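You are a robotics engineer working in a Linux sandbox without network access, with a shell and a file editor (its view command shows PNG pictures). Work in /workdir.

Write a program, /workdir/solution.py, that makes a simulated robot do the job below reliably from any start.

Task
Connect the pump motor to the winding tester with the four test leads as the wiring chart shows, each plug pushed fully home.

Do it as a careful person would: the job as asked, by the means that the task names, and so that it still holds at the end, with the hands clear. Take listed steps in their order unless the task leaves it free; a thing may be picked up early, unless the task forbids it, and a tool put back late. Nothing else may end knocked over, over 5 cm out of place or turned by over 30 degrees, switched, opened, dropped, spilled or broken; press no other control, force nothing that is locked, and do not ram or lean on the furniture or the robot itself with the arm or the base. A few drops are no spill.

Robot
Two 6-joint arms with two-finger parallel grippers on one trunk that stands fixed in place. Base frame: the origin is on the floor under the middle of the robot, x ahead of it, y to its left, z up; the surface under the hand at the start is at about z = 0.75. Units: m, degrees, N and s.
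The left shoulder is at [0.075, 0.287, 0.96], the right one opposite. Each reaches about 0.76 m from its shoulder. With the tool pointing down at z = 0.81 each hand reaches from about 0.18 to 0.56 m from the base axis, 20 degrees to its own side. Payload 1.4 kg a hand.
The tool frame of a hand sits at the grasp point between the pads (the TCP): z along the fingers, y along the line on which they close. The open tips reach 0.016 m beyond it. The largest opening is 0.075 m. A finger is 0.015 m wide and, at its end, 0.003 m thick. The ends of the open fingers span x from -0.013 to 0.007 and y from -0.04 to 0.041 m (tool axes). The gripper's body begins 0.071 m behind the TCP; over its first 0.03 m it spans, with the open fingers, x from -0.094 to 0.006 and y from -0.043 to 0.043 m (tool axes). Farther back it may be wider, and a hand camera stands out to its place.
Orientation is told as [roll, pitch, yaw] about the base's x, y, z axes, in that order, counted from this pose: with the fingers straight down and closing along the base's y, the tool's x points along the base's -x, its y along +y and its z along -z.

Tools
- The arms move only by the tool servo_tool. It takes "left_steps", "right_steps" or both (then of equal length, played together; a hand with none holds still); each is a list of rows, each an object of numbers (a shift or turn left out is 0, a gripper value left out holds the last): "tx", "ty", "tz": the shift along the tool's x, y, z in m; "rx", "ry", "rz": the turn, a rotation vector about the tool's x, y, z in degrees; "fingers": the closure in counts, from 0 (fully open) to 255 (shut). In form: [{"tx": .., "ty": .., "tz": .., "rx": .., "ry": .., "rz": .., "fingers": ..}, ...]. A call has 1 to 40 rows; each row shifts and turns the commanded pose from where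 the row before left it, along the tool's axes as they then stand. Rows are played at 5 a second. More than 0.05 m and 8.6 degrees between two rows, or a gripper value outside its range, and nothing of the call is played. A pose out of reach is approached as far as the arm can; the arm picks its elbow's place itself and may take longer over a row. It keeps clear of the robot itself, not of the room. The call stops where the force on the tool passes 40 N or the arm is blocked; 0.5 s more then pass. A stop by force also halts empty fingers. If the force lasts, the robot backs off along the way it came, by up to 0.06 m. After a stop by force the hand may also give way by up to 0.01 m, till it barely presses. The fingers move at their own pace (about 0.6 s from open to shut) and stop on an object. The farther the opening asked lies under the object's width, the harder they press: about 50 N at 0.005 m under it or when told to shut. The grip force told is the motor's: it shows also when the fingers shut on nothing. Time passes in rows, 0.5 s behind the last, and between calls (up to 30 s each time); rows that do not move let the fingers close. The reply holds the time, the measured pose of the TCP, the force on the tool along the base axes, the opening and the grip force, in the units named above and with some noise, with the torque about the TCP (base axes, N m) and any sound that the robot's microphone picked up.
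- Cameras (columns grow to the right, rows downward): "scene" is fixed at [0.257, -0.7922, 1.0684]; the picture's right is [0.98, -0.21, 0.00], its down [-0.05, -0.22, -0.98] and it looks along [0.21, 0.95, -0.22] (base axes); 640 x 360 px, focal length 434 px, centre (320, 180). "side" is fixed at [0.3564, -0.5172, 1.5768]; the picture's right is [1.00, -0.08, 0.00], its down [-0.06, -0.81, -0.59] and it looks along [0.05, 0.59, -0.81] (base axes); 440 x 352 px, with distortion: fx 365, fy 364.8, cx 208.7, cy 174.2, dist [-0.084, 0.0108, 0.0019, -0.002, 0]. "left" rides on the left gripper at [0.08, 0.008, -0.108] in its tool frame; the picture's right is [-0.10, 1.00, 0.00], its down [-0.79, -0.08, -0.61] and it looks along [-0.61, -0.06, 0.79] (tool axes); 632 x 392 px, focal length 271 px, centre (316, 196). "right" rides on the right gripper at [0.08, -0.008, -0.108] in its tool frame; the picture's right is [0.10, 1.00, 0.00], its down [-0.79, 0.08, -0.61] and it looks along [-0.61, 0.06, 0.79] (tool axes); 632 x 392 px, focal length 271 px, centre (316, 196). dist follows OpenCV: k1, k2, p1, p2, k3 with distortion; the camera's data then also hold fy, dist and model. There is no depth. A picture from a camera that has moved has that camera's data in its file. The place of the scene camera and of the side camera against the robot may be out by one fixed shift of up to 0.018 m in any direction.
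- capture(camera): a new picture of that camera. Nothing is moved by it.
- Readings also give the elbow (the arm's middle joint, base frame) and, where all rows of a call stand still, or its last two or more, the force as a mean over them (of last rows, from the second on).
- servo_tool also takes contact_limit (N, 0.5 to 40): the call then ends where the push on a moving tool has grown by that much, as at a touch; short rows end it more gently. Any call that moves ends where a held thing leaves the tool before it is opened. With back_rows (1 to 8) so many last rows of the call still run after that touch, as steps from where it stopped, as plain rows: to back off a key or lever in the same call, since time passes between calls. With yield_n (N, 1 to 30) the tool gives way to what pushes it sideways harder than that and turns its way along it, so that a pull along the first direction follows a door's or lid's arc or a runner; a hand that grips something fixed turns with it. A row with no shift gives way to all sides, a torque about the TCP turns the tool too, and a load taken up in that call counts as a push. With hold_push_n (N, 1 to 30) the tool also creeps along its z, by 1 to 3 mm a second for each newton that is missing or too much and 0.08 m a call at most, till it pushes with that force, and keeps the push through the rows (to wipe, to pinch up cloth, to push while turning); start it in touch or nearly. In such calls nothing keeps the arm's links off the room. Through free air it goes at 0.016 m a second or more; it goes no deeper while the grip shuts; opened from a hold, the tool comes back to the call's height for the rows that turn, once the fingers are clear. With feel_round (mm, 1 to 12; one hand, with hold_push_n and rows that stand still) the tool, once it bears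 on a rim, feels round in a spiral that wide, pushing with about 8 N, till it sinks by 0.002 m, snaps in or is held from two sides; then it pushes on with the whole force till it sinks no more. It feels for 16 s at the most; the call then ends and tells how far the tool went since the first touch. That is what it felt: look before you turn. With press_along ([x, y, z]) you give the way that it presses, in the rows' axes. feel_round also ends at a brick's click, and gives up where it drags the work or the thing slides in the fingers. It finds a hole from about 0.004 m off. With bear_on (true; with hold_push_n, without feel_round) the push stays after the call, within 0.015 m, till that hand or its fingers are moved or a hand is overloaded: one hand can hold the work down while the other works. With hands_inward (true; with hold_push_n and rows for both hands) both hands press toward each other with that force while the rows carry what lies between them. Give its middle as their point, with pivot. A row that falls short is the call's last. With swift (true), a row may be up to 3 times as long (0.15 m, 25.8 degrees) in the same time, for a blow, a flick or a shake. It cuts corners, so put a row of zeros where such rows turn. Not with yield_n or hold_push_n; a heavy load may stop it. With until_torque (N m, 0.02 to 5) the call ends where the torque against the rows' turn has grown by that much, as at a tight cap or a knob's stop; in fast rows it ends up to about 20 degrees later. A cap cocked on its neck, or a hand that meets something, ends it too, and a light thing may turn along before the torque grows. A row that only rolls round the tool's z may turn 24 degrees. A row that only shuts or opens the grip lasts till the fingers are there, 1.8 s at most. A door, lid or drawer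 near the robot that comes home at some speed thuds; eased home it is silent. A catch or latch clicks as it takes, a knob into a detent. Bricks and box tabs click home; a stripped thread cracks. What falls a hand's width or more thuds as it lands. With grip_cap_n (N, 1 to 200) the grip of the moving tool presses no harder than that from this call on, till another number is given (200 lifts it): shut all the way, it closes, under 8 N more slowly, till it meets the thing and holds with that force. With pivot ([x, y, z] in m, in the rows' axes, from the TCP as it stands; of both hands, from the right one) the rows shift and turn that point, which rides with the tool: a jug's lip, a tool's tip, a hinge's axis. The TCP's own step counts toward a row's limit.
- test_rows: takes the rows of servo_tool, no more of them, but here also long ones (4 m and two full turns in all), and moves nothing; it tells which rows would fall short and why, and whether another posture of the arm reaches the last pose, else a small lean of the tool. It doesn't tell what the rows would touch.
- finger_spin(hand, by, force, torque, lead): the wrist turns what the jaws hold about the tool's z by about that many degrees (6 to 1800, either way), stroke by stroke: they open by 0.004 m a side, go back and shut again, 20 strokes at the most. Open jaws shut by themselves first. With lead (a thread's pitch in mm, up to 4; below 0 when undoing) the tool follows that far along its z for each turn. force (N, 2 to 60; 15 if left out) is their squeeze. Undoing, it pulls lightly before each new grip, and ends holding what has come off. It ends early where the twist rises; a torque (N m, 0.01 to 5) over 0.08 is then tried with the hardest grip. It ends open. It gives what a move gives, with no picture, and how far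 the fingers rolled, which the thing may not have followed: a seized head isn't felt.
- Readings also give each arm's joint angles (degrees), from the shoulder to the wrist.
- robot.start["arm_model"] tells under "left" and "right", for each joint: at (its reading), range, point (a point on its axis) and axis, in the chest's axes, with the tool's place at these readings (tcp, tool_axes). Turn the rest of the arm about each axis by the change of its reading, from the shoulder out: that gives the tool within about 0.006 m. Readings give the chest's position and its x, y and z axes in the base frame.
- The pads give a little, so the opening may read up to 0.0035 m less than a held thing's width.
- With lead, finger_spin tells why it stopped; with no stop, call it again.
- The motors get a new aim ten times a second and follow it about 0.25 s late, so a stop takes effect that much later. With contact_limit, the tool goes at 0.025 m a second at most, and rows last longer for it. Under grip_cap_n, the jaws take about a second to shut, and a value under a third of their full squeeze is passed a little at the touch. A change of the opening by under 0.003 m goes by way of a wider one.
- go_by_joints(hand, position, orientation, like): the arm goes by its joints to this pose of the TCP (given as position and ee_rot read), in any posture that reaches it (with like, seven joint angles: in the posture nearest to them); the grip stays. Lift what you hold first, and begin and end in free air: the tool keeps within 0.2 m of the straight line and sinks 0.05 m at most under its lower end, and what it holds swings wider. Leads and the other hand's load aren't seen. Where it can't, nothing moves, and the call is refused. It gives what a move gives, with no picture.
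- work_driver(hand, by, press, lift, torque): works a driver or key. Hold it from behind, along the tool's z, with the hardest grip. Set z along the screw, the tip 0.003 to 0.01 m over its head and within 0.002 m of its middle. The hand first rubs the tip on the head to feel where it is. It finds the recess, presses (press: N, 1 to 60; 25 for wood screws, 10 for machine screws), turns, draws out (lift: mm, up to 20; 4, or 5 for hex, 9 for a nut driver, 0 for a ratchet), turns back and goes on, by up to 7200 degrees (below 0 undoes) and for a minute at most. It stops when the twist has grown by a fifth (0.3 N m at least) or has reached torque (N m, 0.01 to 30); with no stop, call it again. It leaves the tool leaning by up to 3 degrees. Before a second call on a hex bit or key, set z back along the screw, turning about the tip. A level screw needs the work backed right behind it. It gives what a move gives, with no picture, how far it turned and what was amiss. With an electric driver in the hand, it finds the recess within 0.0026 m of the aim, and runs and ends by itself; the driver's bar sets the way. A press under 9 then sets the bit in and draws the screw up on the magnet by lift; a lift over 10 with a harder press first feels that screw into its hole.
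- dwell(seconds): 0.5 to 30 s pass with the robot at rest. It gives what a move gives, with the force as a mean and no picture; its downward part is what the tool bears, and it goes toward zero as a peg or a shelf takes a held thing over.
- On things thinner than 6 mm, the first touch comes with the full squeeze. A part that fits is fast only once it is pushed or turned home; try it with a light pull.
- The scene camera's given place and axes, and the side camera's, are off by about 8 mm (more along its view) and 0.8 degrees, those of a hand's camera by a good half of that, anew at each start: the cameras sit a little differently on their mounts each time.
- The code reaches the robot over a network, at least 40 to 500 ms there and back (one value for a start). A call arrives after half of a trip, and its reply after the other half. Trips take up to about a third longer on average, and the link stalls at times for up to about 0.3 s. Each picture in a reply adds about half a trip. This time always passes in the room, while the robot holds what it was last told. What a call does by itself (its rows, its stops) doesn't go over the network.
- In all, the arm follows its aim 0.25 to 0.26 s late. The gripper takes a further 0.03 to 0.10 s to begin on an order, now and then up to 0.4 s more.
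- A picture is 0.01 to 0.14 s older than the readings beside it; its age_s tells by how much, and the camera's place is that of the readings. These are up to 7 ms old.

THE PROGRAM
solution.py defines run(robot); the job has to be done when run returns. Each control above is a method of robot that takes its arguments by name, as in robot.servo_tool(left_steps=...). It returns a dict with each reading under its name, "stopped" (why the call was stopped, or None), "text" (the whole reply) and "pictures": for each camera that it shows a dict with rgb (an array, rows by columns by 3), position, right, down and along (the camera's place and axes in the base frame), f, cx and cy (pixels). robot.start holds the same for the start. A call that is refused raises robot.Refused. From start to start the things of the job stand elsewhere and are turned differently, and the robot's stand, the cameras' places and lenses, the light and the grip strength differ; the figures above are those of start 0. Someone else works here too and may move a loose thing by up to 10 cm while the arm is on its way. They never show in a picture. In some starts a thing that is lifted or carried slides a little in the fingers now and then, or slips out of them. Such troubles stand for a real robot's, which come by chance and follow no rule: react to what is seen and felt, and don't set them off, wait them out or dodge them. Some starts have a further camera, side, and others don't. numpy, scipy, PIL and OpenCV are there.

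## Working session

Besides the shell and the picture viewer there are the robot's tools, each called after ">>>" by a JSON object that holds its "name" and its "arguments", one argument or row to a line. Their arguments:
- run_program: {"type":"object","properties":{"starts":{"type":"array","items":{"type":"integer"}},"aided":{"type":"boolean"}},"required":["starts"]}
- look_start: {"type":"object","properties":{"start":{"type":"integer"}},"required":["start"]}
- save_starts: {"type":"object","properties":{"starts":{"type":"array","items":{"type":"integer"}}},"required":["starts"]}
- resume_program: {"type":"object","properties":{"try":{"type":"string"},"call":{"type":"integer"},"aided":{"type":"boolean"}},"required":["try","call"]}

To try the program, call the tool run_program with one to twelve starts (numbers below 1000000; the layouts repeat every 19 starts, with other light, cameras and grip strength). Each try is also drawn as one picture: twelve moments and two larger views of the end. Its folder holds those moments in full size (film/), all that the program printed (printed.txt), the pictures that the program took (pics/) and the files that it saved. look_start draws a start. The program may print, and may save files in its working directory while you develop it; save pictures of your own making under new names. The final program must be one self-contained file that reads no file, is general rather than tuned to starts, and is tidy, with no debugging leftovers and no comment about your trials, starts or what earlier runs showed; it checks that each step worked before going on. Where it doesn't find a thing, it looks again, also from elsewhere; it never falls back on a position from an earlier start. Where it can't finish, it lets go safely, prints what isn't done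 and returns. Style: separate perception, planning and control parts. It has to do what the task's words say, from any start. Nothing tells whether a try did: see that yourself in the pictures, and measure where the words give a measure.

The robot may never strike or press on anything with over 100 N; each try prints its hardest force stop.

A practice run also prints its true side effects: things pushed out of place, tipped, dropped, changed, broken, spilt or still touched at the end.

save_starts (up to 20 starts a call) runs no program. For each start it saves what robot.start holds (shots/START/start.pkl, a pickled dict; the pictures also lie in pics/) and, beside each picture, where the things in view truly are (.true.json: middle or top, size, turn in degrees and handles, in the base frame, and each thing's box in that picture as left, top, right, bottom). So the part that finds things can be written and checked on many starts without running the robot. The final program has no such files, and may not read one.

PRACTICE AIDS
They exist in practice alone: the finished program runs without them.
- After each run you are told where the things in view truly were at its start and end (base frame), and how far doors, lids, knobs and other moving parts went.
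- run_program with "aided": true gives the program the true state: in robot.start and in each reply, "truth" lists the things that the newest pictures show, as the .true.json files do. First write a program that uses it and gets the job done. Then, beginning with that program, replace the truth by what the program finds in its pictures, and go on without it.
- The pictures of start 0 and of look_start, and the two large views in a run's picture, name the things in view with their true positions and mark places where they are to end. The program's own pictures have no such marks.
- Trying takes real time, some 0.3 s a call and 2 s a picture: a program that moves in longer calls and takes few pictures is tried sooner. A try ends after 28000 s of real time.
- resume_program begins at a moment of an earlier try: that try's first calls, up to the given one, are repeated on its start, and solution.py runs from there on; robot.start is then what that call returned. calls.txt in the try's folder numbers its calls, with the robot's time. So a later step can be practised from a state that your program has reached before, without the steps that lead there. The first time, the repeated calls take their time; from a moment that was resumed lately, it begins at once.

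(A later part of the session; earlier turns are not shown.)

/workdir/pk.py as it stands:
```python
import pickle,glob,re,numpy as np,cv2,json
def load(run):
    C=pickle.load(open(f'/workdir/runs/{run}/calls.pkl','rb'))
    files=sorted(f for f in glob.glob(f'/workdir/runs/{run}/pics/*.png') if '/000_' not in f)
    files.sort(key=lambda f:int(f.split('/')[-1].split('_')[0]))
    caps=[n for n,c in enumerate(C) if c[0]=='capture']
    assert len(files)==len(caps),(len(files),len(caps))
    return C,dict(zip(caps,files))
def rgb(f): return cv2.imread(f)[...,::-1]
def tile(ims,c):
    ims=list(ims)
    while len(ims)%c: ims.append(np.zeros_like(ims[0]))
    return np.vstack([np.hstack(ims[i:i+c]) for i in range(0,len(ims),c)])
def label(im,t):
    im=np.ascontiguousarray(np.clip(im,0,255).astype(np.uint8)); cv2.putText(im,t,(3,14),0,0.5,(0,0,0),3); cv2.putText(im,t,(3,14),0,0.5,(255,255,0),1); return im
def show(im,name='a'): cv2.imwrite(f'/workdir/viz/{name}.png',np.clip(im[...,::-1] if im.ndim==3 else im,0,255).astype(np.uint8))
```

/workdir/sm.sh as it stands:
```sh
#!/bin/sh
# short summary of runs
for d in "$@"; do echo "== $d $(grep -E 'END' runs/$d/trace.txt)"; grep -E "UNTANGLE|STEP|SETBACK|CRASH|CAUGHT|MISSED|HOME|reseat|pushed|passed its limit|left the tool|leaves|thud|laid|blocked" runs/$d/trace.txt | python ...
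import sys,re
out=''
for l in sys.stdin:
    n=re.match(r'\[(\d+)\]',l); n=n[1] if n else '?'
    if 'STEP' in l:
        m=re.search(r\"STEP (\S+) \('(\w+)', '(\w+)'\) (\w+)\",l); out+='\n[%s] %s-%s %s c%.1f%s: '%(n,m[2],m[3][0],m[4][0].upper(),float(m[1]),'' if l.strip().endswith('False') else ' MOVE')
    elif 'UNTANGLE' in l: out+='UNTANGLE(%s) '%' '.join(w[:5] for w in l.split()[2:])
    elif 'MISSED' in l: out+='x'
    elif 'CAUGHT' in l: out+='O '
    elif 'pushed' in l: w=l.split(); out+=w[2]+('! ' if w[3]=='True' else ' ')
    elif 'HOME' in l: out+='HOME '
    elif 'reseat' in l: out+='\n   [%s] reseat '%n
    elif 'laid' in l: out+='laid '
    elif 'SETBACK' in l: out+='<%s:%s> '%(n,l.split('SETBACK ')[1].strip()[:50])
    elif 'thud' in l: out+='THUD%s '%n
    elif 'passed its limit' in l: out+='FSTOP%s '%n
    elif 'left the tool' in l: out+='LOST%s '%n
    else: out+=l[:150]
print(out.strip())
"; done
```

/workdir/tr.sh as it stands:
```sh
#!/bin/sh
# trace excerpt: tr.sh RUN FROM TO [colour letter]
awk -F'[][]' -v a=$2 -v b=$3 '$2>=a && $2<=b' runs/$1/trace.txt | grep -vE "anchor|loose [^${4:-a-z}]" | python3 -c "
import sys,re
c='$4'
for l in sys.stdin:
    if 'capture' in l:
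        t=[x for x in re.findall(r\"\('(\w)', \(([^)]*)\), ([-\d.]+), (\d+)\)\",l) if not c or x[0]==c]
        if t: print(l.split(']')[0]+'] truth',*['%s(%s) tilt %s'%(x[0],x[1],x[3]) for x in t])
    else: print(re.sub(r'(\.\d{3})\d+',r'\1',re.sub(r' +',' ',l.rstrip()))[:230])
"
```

```bash
cd /workdir && cat t52.py t55.py t51.py t46.py; ./sm.sh 016_start125 016_start126 016_start128 016_start129 016_start130 016_start141 016_start142
```

```text
"""top-down mosaics of the table from the first lookout of each run"""
from fake import *
import sys
def topdown(pics,z=TABLE+0.003,cell=0.0015):
    x,y=np.meshgrid(np.arange(0.62,0.17,-cell),np.arange(0.5,-0.5,-cell),indexing='ij')
    P=np.dstack([x,y,np.full_like(x,z)])
    acc=np.zeros(x.shape+(3,)); W=np.zeros(x.shape)
    for p in pics:
        w=p.sample(p.free,P)/np.linalg.norm(P-p.pose[:3,3],axis=-1)**8
        w*=((P-p.pose[:3,3])@p.pose[:3,2]>0.02)
        im=p.sample(p.rgb,P); take=w>W; acc[take]=im[take]; W=np.maximum(W,w)
    return acc
if __name__=='__main__':
    ims=[]
    for a in sys.argv[2:]:
        r,n=a.split(':'); run=glob.glob(f'runs/{sys.argv[1]}_start{r}')[0].split('/')[1]; R=Replay(run)
        ks=[k for k in sorted(R.F) if k>=int(n)][:2]
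        im=topdown([R.shot(k) for k in ks]); ims.append(pk.label(im,f'{r} L{int(r)%19} :{ks[0]}'))
    pk.show(pk.tile(ims,3))
from t52 import *
rows=[]
for r in sys.argv[2:]:
    run=f'{sys.argv[1]}_start{r}'; R=Replay(run)
    ks=sorted(R.F)[-4:]
    rows.append(pk.label(topdown([R.shot(k) for k in ks]),run))
pk.show(pk.tile(rows,2))
import pk,glob,sys,cv2,numpy as np
ims=[]
for a in sys.argv[2:]:
    r,n=a.split(':'); run=glob.glob(f'runs/{sys.argv[1]}_start{r}')[0].split('/')[1]; C,F=pk.load(run)
    n=min(k for k in F if k>=int(n)); ims.append(pk.label(pk.rgb(F[n]),f'{r}:{n} {C[n][1]["camera"]}'))
pk.show(pk.tile(ims,3))
"""montage of overlays nearest at or after given calls"""
import cv2,glob,sys,pk,numpy as np
ims=[]
for a in sys.argv[2:]:
    r,n=a.split(':'); r=glob.glob(f'runs/{sys.argv[1]}_start{r}')[0]
    fs=sorted((int(f.split('ov_')[1].split('_')[0]),f) for f in glob.glob(r+'/ov_*.jpg')); k,f=[x for x in fs if x[0]>=int(n)][0]; ims.append(pk.label(pk.rgb(f),f"{r.split('start')[1]}:{k}"))
w=max(i.shape[1] for i in ims); ims=[np.pad(i,((0,0),(0,w-i.shape[1]),(0,0))) for i in ims]
im=pk.tile(ims,3 if w>500 else 5); pk.show(cv2.resize(im,None,fx=0.75,fy=0.75,interpolation=cv2.INTER_AREA))
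== 016_start125 [357] END 1589.3612 79.1185
[23] green-t R c4.9 MOVE: laid 
[38] red-m L c0.4: 11 O 17 23! HOME 
[75] red-t L c3.0: 11 O 17! HOME 
[112] yellow-m L c0.1: 11 O 17! HOME 
[148] yellow-t L c1.3: 11 O 17! HOME 
[183] blue-t R c1.3: 11 O 17! HOME 
[219] blue-m L c4.0 MOVE: laid 
[236] blue-m L c0.5: 11 O 17! HOME 
[269] green-t R c3.7: 11 O 17! HOME 
[303] green-m R c4.3 MOVE: laid 
[319] green-m L c0.0: 11 O 17! HOME
== 016_start126 [355] END 1475.7564 78.7005
[23] green-t L c3.9 MOVE: laid 
[39] red-m L c2.5: 11 O 17! HOME 
[75] red-t L c3.0: 11 O 17! HOME 
[110] yellow-m L c2.5: 11 O 17! HOME 
[146] yellow-t L c6.2: 11 O 17! HOME 
[180] blue-t L c1.5: 11 O 17! HOME 
[215] blue-m L c4.5 MOVE: laid 
[231] blue-m L c0.6: 11 O 17! HOME 
[266] green-t R c1.9: 11 O 17! HOME 
[301] green-m L c3.7 MOVE: laid 
[317] green-m L c1.2: 11 O 17! HOME
== 016_start128 [589] END 2418.8454 122.1844
UNTANGLE(red yello left 0.517 5.562) 
[23] yellow-m L c0.5: 
[34] red-t R c5.6: laid <49:the plug sits badly in the fingers> laid 
[57] red-m L c4.5 MOVE: laid 
[75] red-m L c0.0: 11 x11 x11 x11 x11 x11 x11 x11 x11 x<186:the pin does not find its hole> laid 
[195] red-m L c1.0: <210:the plug has slid in the fingers> laid 
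[220] red-t L c0.0: 11 O 17 23! HOME 
[256] yellow-m L c4.0: <275:the plug has slid in the fingers> laid 
[284] yellow-m L c2.1: 11 x11 O 17! HOME 
[329] yellow-t R c0.0: 11 O 17! HOME 
[366] blue-t R c1.3: 11 O 17! HOME 
[401] blue-m L c4.0 MOVE: laid 
[418] blue-m L c0.0: 11 O 17 23! HOME 
[455] green-t R c0.2: 11 O 17! HOME 
[489] green-m R c4.2 MOVE: laid 
[505] green-m L c3.1: 11 O 17! HOME 
[542] red-m L c3.6: 11 x11 O 17! HOME
== 016_start129 [420] END 1906.6666 105.9279
[23] red-m L c0.0: 11 O 17! HOME 
[58] red-t L c0.5: 11 O 17! HOME 
[95] yellow-m L c0.0: 11 O 17! HOME 
[129] yellow-t L c0.0: 11 O 17! HOME 
[163] blue-t R c0.3: 11 O 17! HOME 
[199] blue-m R c4.6 MOVE: laid 
[214] blue-m L c0.2: <228:the plug has slid in the fingers> laid 
[238] blue-m L c1.0: 11 x11 x11 x11 O 17 23! HOME 
[303] green-t R c3.5 MOVE: laid 
[319] green-t R c0.3: 11 x11 O 17! HOME 
[363] green-m L c7.0 MOVE: laid 
[380] green-m L c0.1: 11 O 17! HOME
== 016_start130 [410] END 1944.4906 87.0065
UNTANGLE(red yello left 1.521 5.140) 
[23] yellow-m L c1.5: 
[34] red-t R c5.6: laid <48:the plug sits badly in the fingers> laid 
[57] red-m R c0.0: 11 O 17! HOME 
[91] red-t L c1.0: 11 O 17! HOME 
[126] yellow-m L c1.0: 11 O 17! HOME 
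[162] yellow-t L c0.6: 11 x11 O 17! HOME UNTANGLE(blue green right 0.0 5.604) 
[208] green-t R c0.0: 
[218] blue-m L c5.6: laid <232:the plug sits badly in the fingers> laid 
[241] blue-t R c0.0: 11 x11 x11 O 17! HOME 
[297] blue-m L c2.5: 11 O 17! HOME 
[333] green-t R c1.0: 11 O 17! HOME 
[369] green-m R c0.2: 11 O 17 23 28! HOME
== 016_start141 [652] END 2958.6394 148.2227
UNTANGLE(red yello left 5.140 2.287) 
[23] yellow-m L c5.1: 
[34] red-t R c2.8: laid 11 O 17! HOME 
[75] red-m R c1.1: 11 O 17! HOME 
[110] yellow-m L c1.1: 11 O 17! HOME 
[145] yellow-t L c5.3 MOVE: laid 
[162] yellow-t L c3.5: <165:the plug has been moved> 
[169] yellow-t L c4.8: <172:the plug has been moved> UNTANGLE(blue green right 0.0 5.140) 
[176] green-t R c0.0: 
[186] blue-m L c5.1: laid <202:the plug sits badly in the fingers> laid 
[210] blue-t R c0.0: 11! HOME 
[244] blue-m L c4.1: 11 O 17 23! HOME 
[279] green-t R c1.0: 11 O 17! HOME 
[314] green-m R c6.1 MOVE: laid 
[331] green-m R c0.1: 11 x11 x11 x11 x11 x11 x11 x11 x11 x<443:the pin does not find its hole> laid 
[452] green-m R c2.4: 11 O 17! HOME 
[488] yellow-t L c5.7: <503:the plug has slid in the fingers> laid 
[512] yellow-t L c3.7: <528:the plug has slid in the fingers> laid 
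[537] yellow-t R c5.2 MOVE: laid 
[553] yellow-t L c7.7: 11 O 17! HOME 
   [601] reseat 11 17 23 FSTOP611 28 <618:the plug is not home> 
   [624] reseat 11 17 23 FSTOP631 28 HOME
== 016_start142 [358] END 1643.0872 85.9543
[23] blue-t L c3.9 MOVE: laid 
[40] red-m L c0.0: 11 O 17! HOME 
[74] red-t L c0.0: 11 O 17! HOME 
[110] yellow-m L c0.1: 11 O 17! HOME 
[146] yellow-t L c2.3: 11 O 17! HOME 
[181] blue-t R c0.2: 11 O 17! HOME 
[214] blue-m L c1.6: 11 O 17! HOME 
[250] green-t R c0.3: 11 O 17! HOME 
[285] green-m R c7.4 MOVE: laid 
[301] green-m L c4.5 MOVE: laid 
[318] green-m L c0.1: 11 O 17! HOME
```

View /workdir/runs/016_start124/film.png

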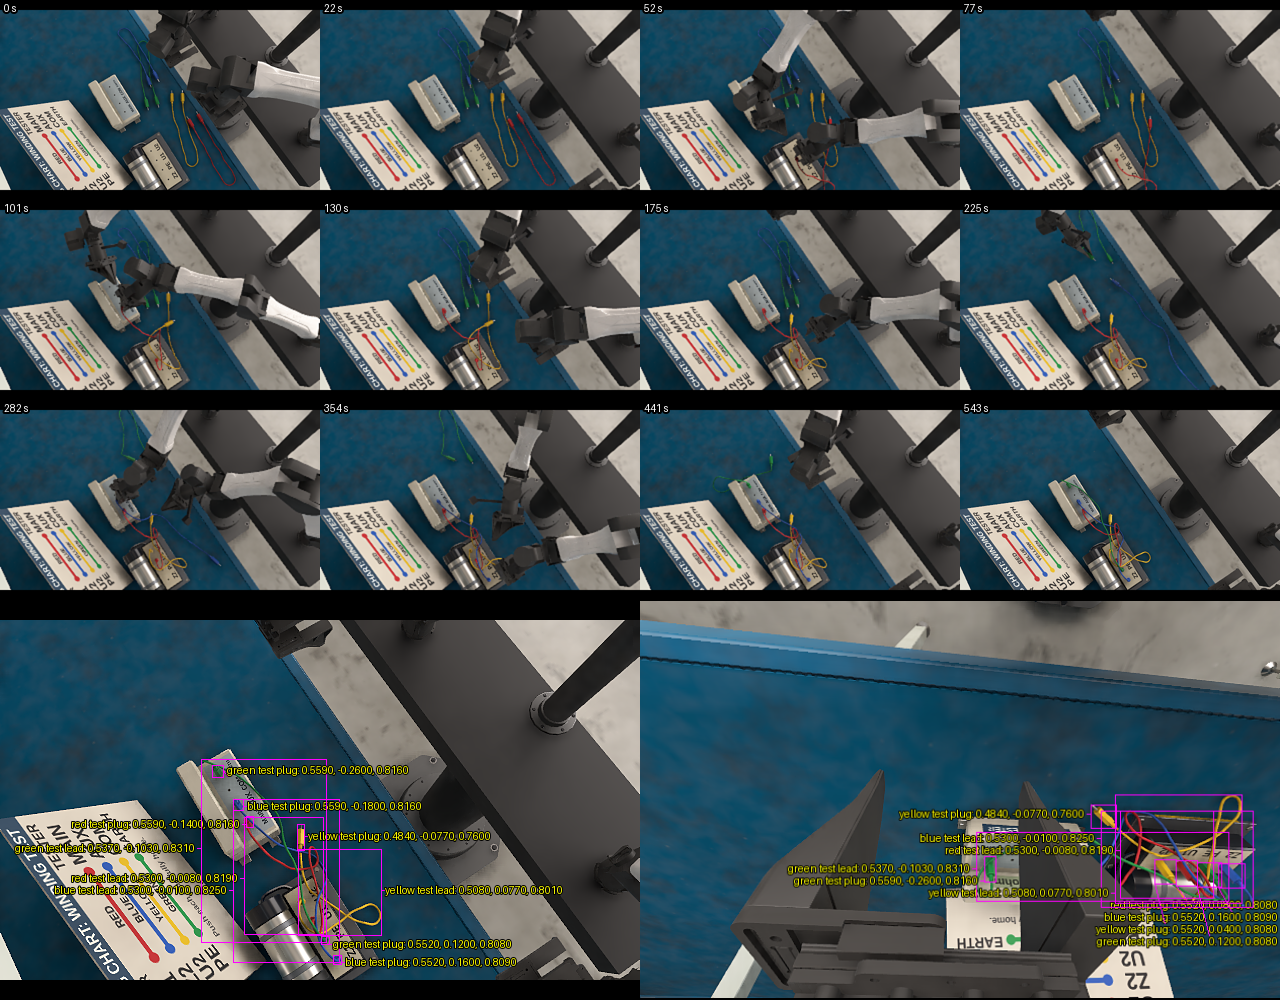

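```bash
cd /workdir && ./tr.sh 016_start124 120 130 y | cut -c1-200; ./tr.sh 016_start124 316 336 y | cut -c1-200 | grep -v servo; python3 t51.py 016 124:125 124:126 124:319 124:320 124:325 124:331
```

```text
[120] servo ['left'] 3 t 168.6 [([0.506, 0.036, 0.834], [2.3, 0.5, -1.3], 0.023)]
[121] servo ['left'] 4 t 170.0 [([0.465, 0.034, 0.874], [2.4, -1.0, -1.3], 0.023)]
[122] truth y(0.552, 0.04, 0.808) tilt 1
[122] seat ('yellow', 'motor') [-0.159 0.713 -0.923] [ 0.010 0.034 -0.999] 0.977 0.963
[122] HOME ('yellow', 'motor')
[123] servo ['right'] 19 t 175.0 [([0.291, -0.341, 0.997], [-1.9, 0.4, -1.2], 0.001)]
[124] servo ['left'] 11 t 177.8 [([0.296, 0.340, 0.996], [1.6, -0.1, -1.0], 0.023)]
[125] servo ['left', 'right'] 7 t 179.9 [([0.325, 0.126, 0.967], [-2.4, 1.1, -1.3], 0.074), ([0.323, -0.130, 0.969], [-1.8, -0.4, -0.2], 0.074)]
[127] loose yellow [ 0.472 -0.076 0.756] -133.765 1.6
[127] UNTANGLE blue green right 0.326 10.000
[127] STEP 0.326 ('green', 'tester') right [ 0.466 -0.116 0.756] 72.188 [33. 0. 8.] False
[128] servo ['left'] 7 t 185.1 [([0.296, 0.339, 0.992], [2.0, 0.6, 0.8], 0.074)]
[129] servo ['right'] 14 t 188.6 [([0.459, -0.142, 0.806], [-2.5, 0.5, 0.8], 0.030)]
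[130] hover [ 3.362 -1.989 0.678] 0.319
[319] loose yellow [ 0.476 -0.081 0.756] -129.895 1.6
[322] loose yellow [ 0.476 -0.081 0.756] -129.895 1.6
[325] loose yellow [ 0.476 -0.081 0.756] -129.895 1.6
[328] loose yellow [ 0.476 -0.081 0.756] -129.895 1.6
[331] loose yellow [ 0.476 -0.081 0.756] -129.895 1.6
[334] loose yellow [ 0.476 -0.081 0.756] -129.895 1.6
[336] END 1500.527 111.049
```

View /workdir/viz/a.png

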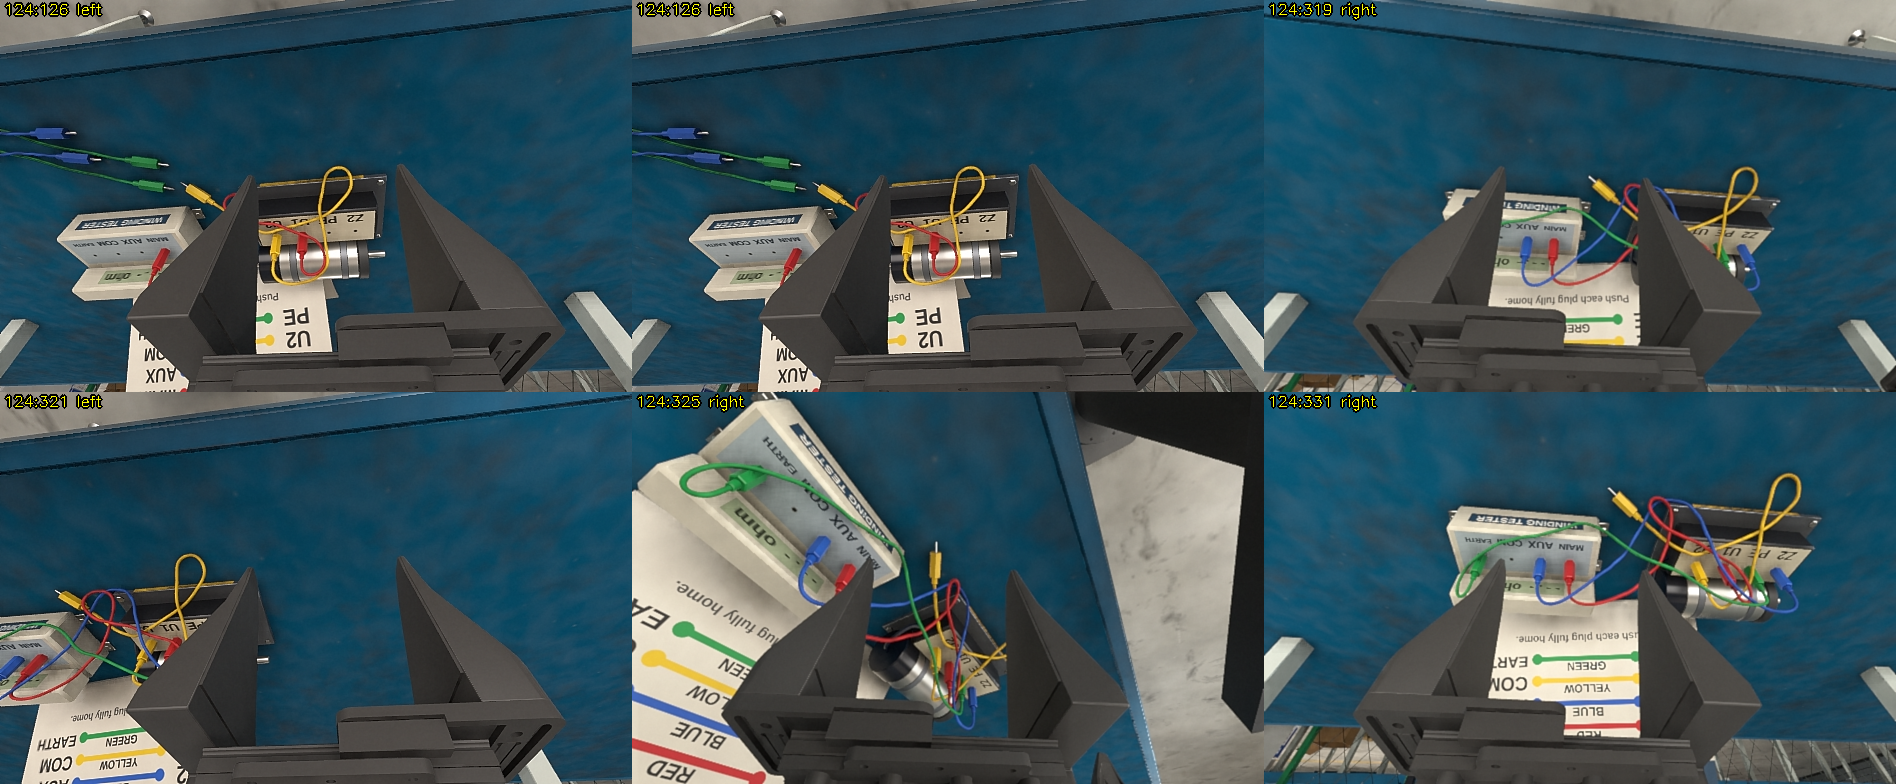

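```bash
cd /workdir && python3 t46.py 016 131:430 131:440 131:450 131:456 139:196 139:205 139:215 139:360 139:380 139:394 140:260 140:285 140:293 141:570 141:585 141:601 141:624 141:640; cp viz/a.png viz/b.png; for r in 131 139 140 141; do grep -E "seat|locate" runs/016_start$r/trace.txt | grep -E "seat" | cut -c1-150 | tail -22; echo; done
```

```text
[103] seat ('red', 'motor') [ 0.0678  0.4554 -0.9112] [ 0.0167  0.0112 -0.9998] 1.0 0.966
[175] seat ('red', 'tester') [-0.3934  0.0154 -0.2584] [-0.0036 -0.0181 -0.9998] 1.0 0.9436
[211] seat ('yellow', 'motor') [-0.0018  0.507  -0.5117] [ 0.0277  0.0171 -0.9995] 1.0 0.9945
[284] seat ('yellow', 'tester') [ 0.2353 -0.163  -2.4514] [-0.0152 -0.0226 -0.9996] 1.0 0.7767
[319] seat ('blue', 'tester') [-0.1724 -0.3311 -0.865 ] [-0.0117 -0.0186 -0.9998] 0.6509 0.9854
[354] seat ('blue', 'motor') [-0.0447 -0.7487 -0.5529] [ 0.0162 -0.0132 -0.9998] 1.0 0.9439
[412] seat ('green', 'tester') [-0.3657 -0.4398 -0.958 ] [ 0.0024 -0.0075 -1.    ] 1.0 0.8519
[450] seat ('green', 'motor') [0.4192 0.1057 3.3284] [ 0.0107  0.0064 -0.9999] 0.9745 0.8976
[456] reseat [ 0.0745 -0.6339  3.0144] [-0.0008 -0.0002 -1.    ] [0.981  0.8552 0.9922 0.8698]
[471] seat ('green', 'motor') [ 0.3828 -0.3414  2.1935] [ 0.0039 -0.0086 -1.    ] 0.9897 0.8603
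[477] reseat [ 0.304  -0.6721  2.8896] [ 0.0236  0.0011 -0.9997] [0.9825 0.8839 0.9907 0.8831]
[493] seat ('green', 'motor') [ 0.5535 -0.3719  2.3921] [ 0.0146 -0.0111 -0.9998] 0.9893 0.8915
[499] reseat [ 0.3849 -0.6318  2.7305] [ 0.0216  0.0057 -0.9998] [0.9855 0.8819 0.9883 0.8804]
[515] seat ('green', 'motor') [ 0.7116 -0.5294  2.7501] [ 0.0167 -0.0145 -0.9998] 0.9819 0.8776

[72] seat ('red', 'tester') [ 0.1156 -0.2731 -1.0737] [-0.0026 -0.0151 -0.9999] 1.0 0.9541
[118] seat ('red', 'motor') [-0.3968  0.2273 -0.6778] [ 0.0082 -0.0011 -1.    ] 1.0 0.9086
[151] seat ('yellow', 'motor') [-0.2739  0.219  -0.0158] [ 0.0275 -0.0042 -0.9996] 0.7405 0.9877
[215] seat ('blue', 'tester') [-0.3272 -0.3893 -0.2246] [-0.0019 -0.0061 -1.    ] 1.0 0.9702
[269] seat ('blue', 'motor') [ 0.1929 -0.6071 -0.1808] [ 0.0303 -0.0153 -0.9994] 1.0 0.9423
[304] seat ('green', 'tester') [ 0.0667 -0.4397 -1.1516] [ 0.011  -0.0194 -0.9998] 0.9856 0.9731
[339] seat ('green', 'motor') [-0.0847 -0.4349 -0.3499] [ 0.0089 -0.006  -0.9999] 1.0 0.931
[388] seat ('yellow', 'tester') [-0.2281 -0.1041  2.0035] [-0.0139 -0.0015 -0.9999] 1.0 0.8577
[394] reseat [-0.7689 -0.5606  2.0853] [-0.0339 -0.0023 -0.9994] [1.     0.9729 1.     0.9872]
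[408] seat ('yellow', 'tester') [-0.4086 -0.2585  1.6487] [-0.0003  0.0005 -1.    ] 0.9986 0.9518
[412] seat ('red', 'motor') [ 0.2537 -0.461  -1.1142] [ 0.0094 -0.0168 -0.9998] 1.0 0.949
[412] seat ('yellow', 'motor') [-0.4455  0.0404  0.0589] [-0.0202 -0.0005 -0.9998] 0.7038 0.8598
[412] seat ('green', 'motor') [ 0.8759 -0.365  -0.7569] [ 0.0379  0.004  -0.9993] 1.0 0.9341
[412] seat ('blue', 'motor') [0.2459 0.0824 0.1486] [ 0.0021  0.0375 -0.9993] 0.9965 0.9982
[415] seat ('red', 'tester') [ 0.1604 -0.2854 -1.1094] [ 0.0071 -0.0107 -0.9999] 0.8455 0.9739
[415] seat ('yellow', 'tester') [-0.6223 -0.4821  1.7292] [-0.0229 -0.0047 -0.9997] 1.0 0.9994
[415] seat ('green', 'tester') [ 0.5191  0.6217 -0.5022] [ 0.0229  0.0097 -0.9997] 0.5152 0.877
[415] seat ('blue', 'tester') [-0.3632 -0.0303  0.1973] [-0.0174 -0.0138 -0.9998] 0.9958 0.9992

[69] reseat [-0.0775 -2.0661  3.7455] [-0.008  -0.0586 -0.9983] [1.     0.0623 1.     0.163 ]
[117] seat ('red', 'motor') [ 0.3889 -0.142  -0.6177] [ 0.0367 -0.0214 -0.9991] 1.0 0.966
[153] seat ('yellow', 'motor') [-1.258   0.5353 -0.5855] [-0.0023 -0.0138 -0.9999] 0.9894 0.9933
[188] seat ('yellow', 'tester') [-0.2578  0.2694 -1.4848] [-0.0009  0.0057 -1.    ] 1.0 0.9905
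[223] seat ('blue', 'tester') [-0.4033 -0.2817 -1.3621] [ 0.0079 -0.0047 -1.    ] 0.9873 0.9579
[293] seat ('blue', 'motor') [-0.1189  0.7525  2.5054] [ 0.0135  0.0305 -0.9994] 0.9923 0.9746
[459] seat ('green', 'motor') [-0.1836  0.4347 -0.763 ] [ 0.0094  0.0063 -0.9999] 0.9831 0.8971
[508] seat ('green', 'tester') [-0.1375  0.2747 -1.3161] [-0.0083  0.0112 -0.9999] 1.0 0.9204

[589] seat ('yellow', 'motor') [-0.8505  0.2559 -2.1196] [-0.0417 -0.0036 -0.9991] 0.8489 0.8362
[591] seat ('yellow', 'motor') [-0.1704  0.2615 -0.8286] [-0.0067  0.0153 -0.9999] 0.2694 0.9913
[594] seat ('yellow', 'tester') [-0.0038  0.315  -0.0058] [ 0.001  -0.0047 -1.    ] 0.9363 0.9946
[594] seat ('green', 'tester') [ 0.2213  0.3042 -1.3718] [ 0.0064  0.0021 -1.    ] 1.0 0.93
[594] seat ('blue', 'tester') [-0.1498 -0.0189 -0.8859] [-0.0064 -0.0045 -1.    ] 0.8353 0.9957
[594] seat ('red', 'tester') [-0.0772 -0.075  -0.8569] [-0.0031 -0.0076 -1.    ] 0.1675 0.955
[596] seat ('red', 'tester') [-0.1394 -0.6548 -1.0049] [-0.0091 -0.0174 -0.9998] 0.8555 0.9854
[601] reseat [-0.1065  0.2447 -0.1838] [ 0.0115  0.0139 -0.9998] [0.8672 0.8523 0.7595 0.8796]
[618] seat ('yellow', 'motor') [-1.4839 -0.1157 -4.4242] [-0.0409 -0.0066 -0.9991] 0.9438 0.7032
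[624] reseat [-1.3769  0.3714 -1.5748] [-0.0239  0.0211 -0.9995] [0.8408 0.8844 0.9743 0.8494]
[638] seat ('yellow', 'motor') [-0.4929  0.0701  0.0441] [-0.034   0.0064 -0.9994] 0.9944 0.9769
[642] seat ('yellow', 'motor') [-0.8486 -0.005  -3.1054] [-0.04   -0.0166 -0.9991] 0.4864 0.972
[642] seat ('red', 'motor') [ 0.0848 -0.1189 -1.2638] [ 0.0011 -0.0147 -0.9999] 0.8053 0.9851
[642] seat ('green', 'motor') [ 0.6481 -0.5688 -0.6574] [ 0.0228  0.0109 -0.9997] 1.0 0.9158
[642] seat ('blue', 'motor') [ 0.1157 -0.0448  0.4561] [-0.0007  0.0161 -0.9999] 0.9947 1.0
[644] seat ('yellow', 'motor') [-0.5683  0.7092 -3.8224] [-0.0445 -0.0079 -0.999 ] 0.8504 0.8321
[646] seat ('yellow', 'motor') [-0.0354 -0.5068 -0.0286] [-0.0061 -0.0065 -1.    ] 0.528 0.9985
[649] seat ('yellow', 'tester') [-0.1691  0.2909 -0.8202] [-0.0033 -0.0019 -1.    ] 1.0 0.989
[649] seat ('green', 'tester') [ 0.3119  0.4073 -1.2728] [ 0.0115  0.0079 -0.9999] 1.0 0.9343
[649] seat ('blue', 'tester') [-0.3562 -0.0043 -1.0552] [-0.0173 -0.0032 -0.9998] 0.9388 0.9974
[649] seat ('red', 'tester') [-0.2368  0.0217 -1.1494] [-0.0139  0.0004 -0.9999] 0.2276 1.0
[651] seat ('red', 'tester') [-0.0457 -0.537  -0.9755] [-0.0041 -0.0148 -0.9999] 0.8562 0.9842
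```

View /workdir/viz/b.png

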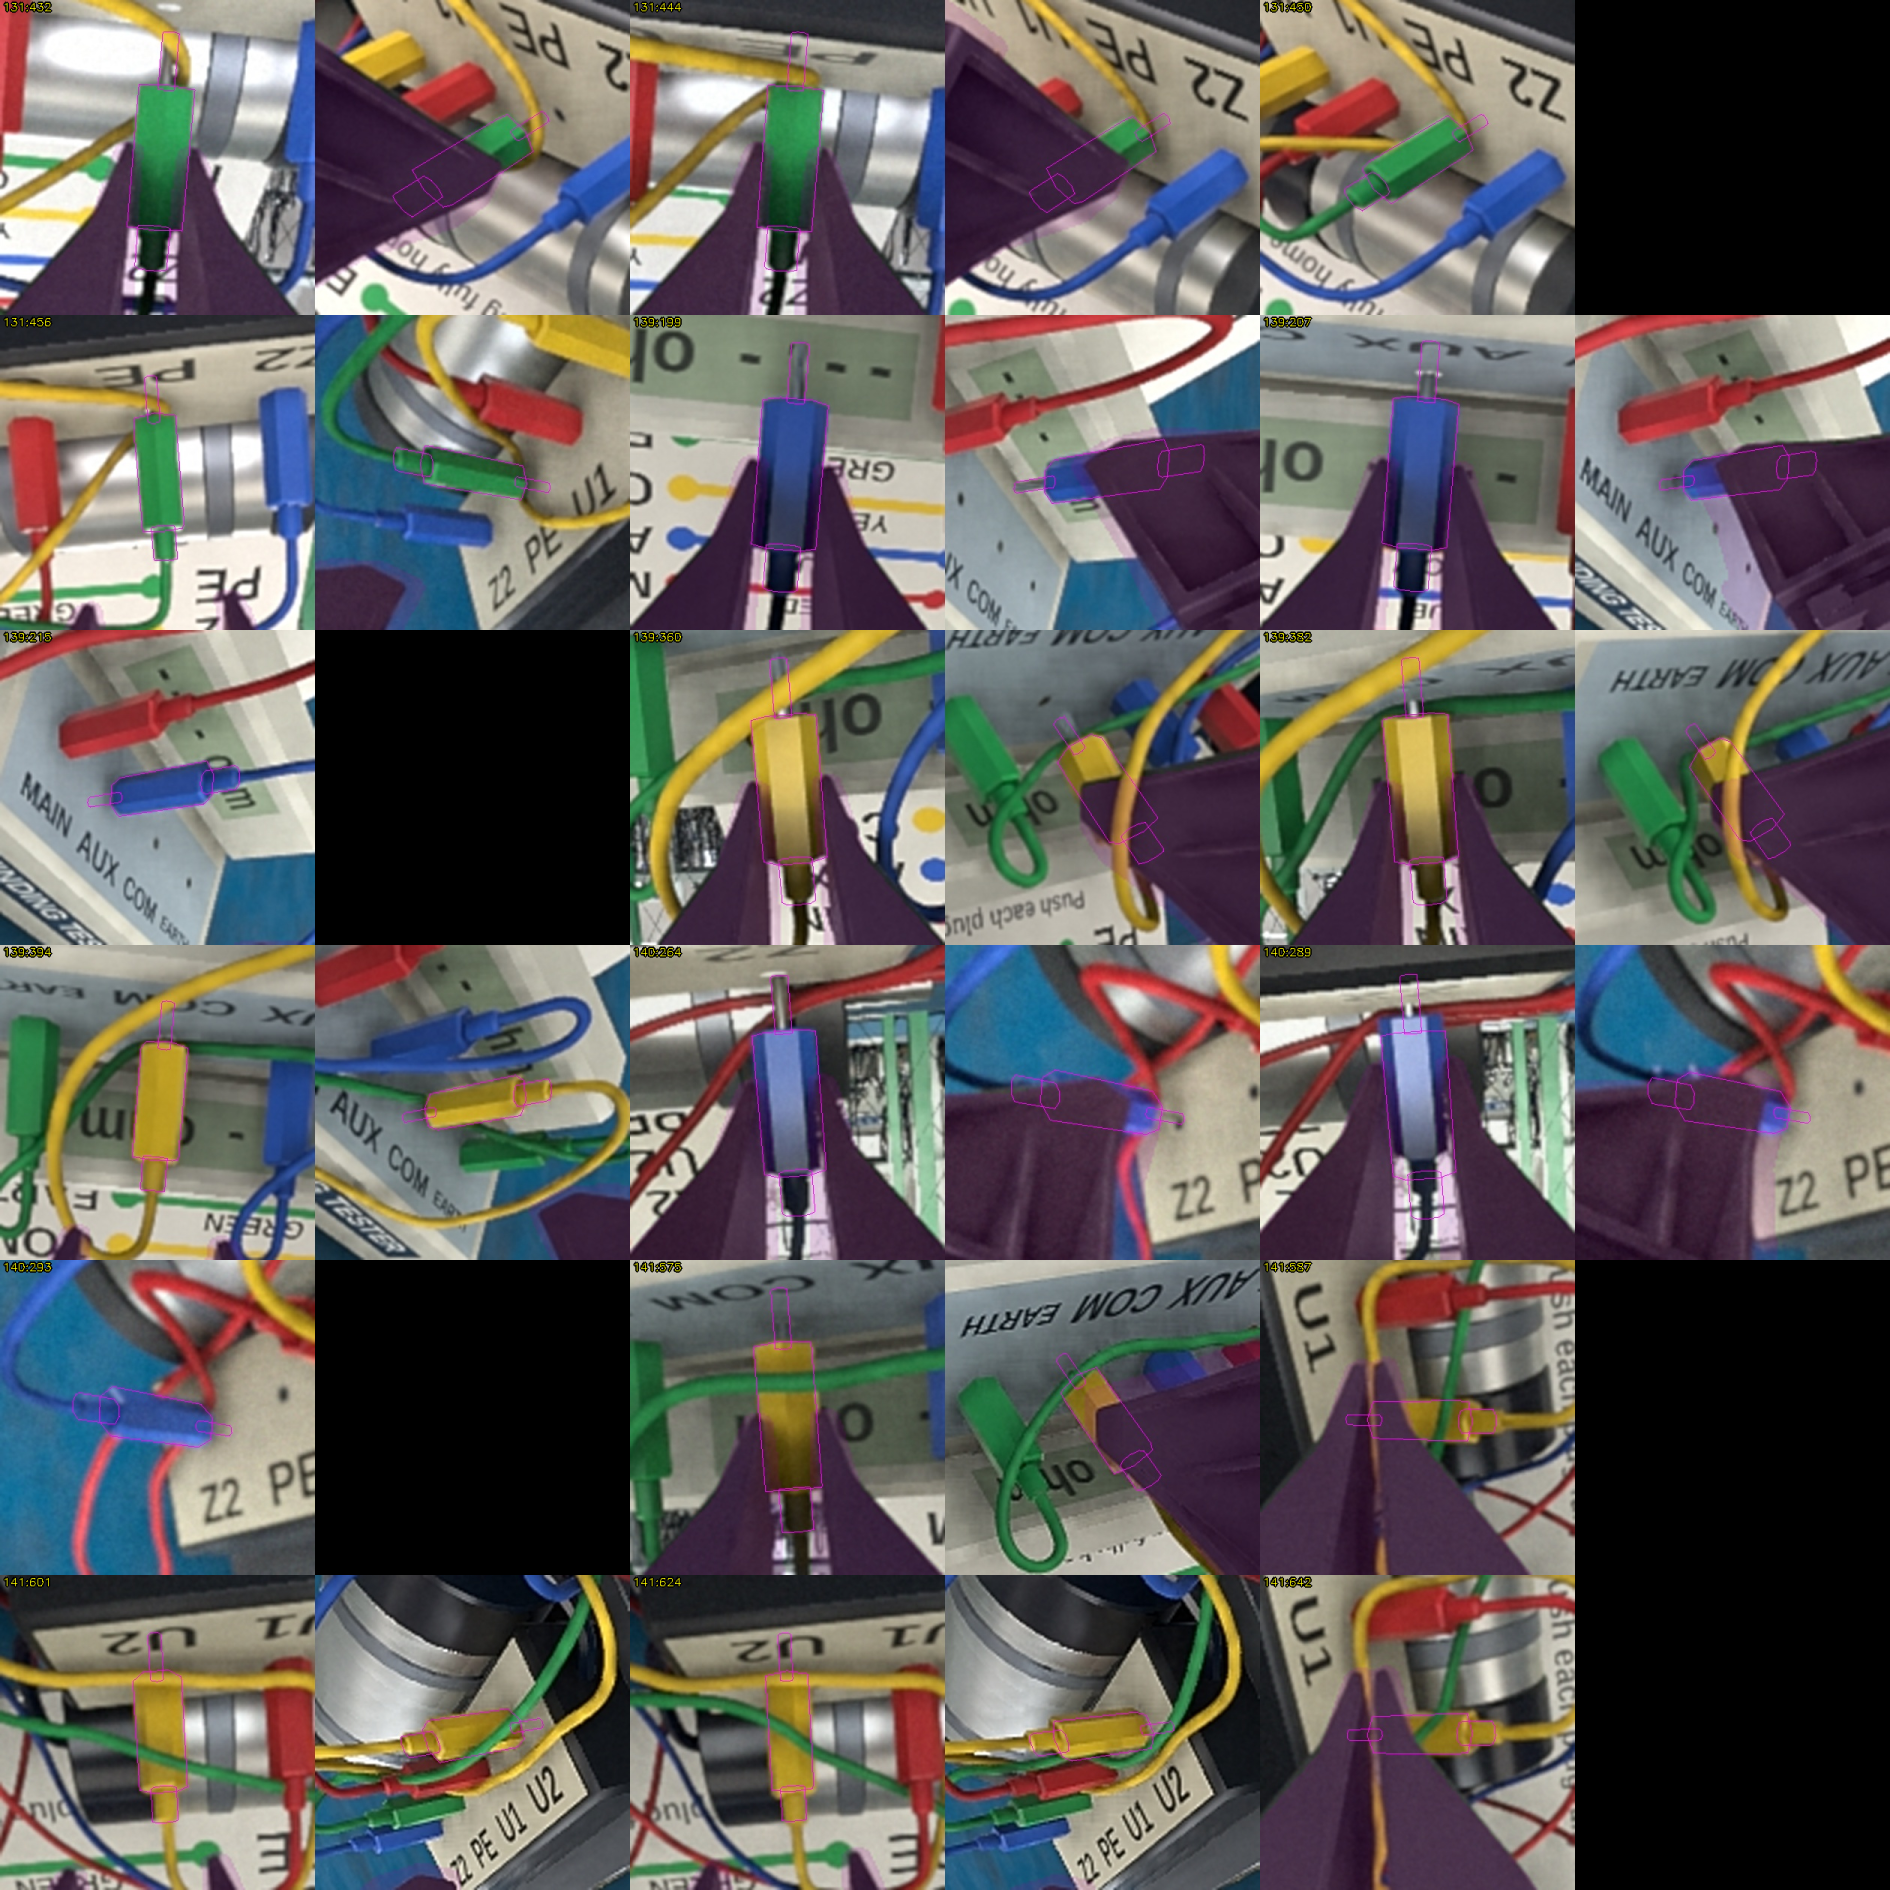

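```bash
cd /workdir && python3 t52.py 016 131:20 131:55 131:106 131:178 131:214 131:230 131:287 131:357 131:415; cp viz/a.png viz/b.png; python3 t52.py 016 138:20 138:54 138:75 138:96 138:143 138:180 138:251 138:265 138:277 138:292 138:344 138:400
```

```text
(no output)
```

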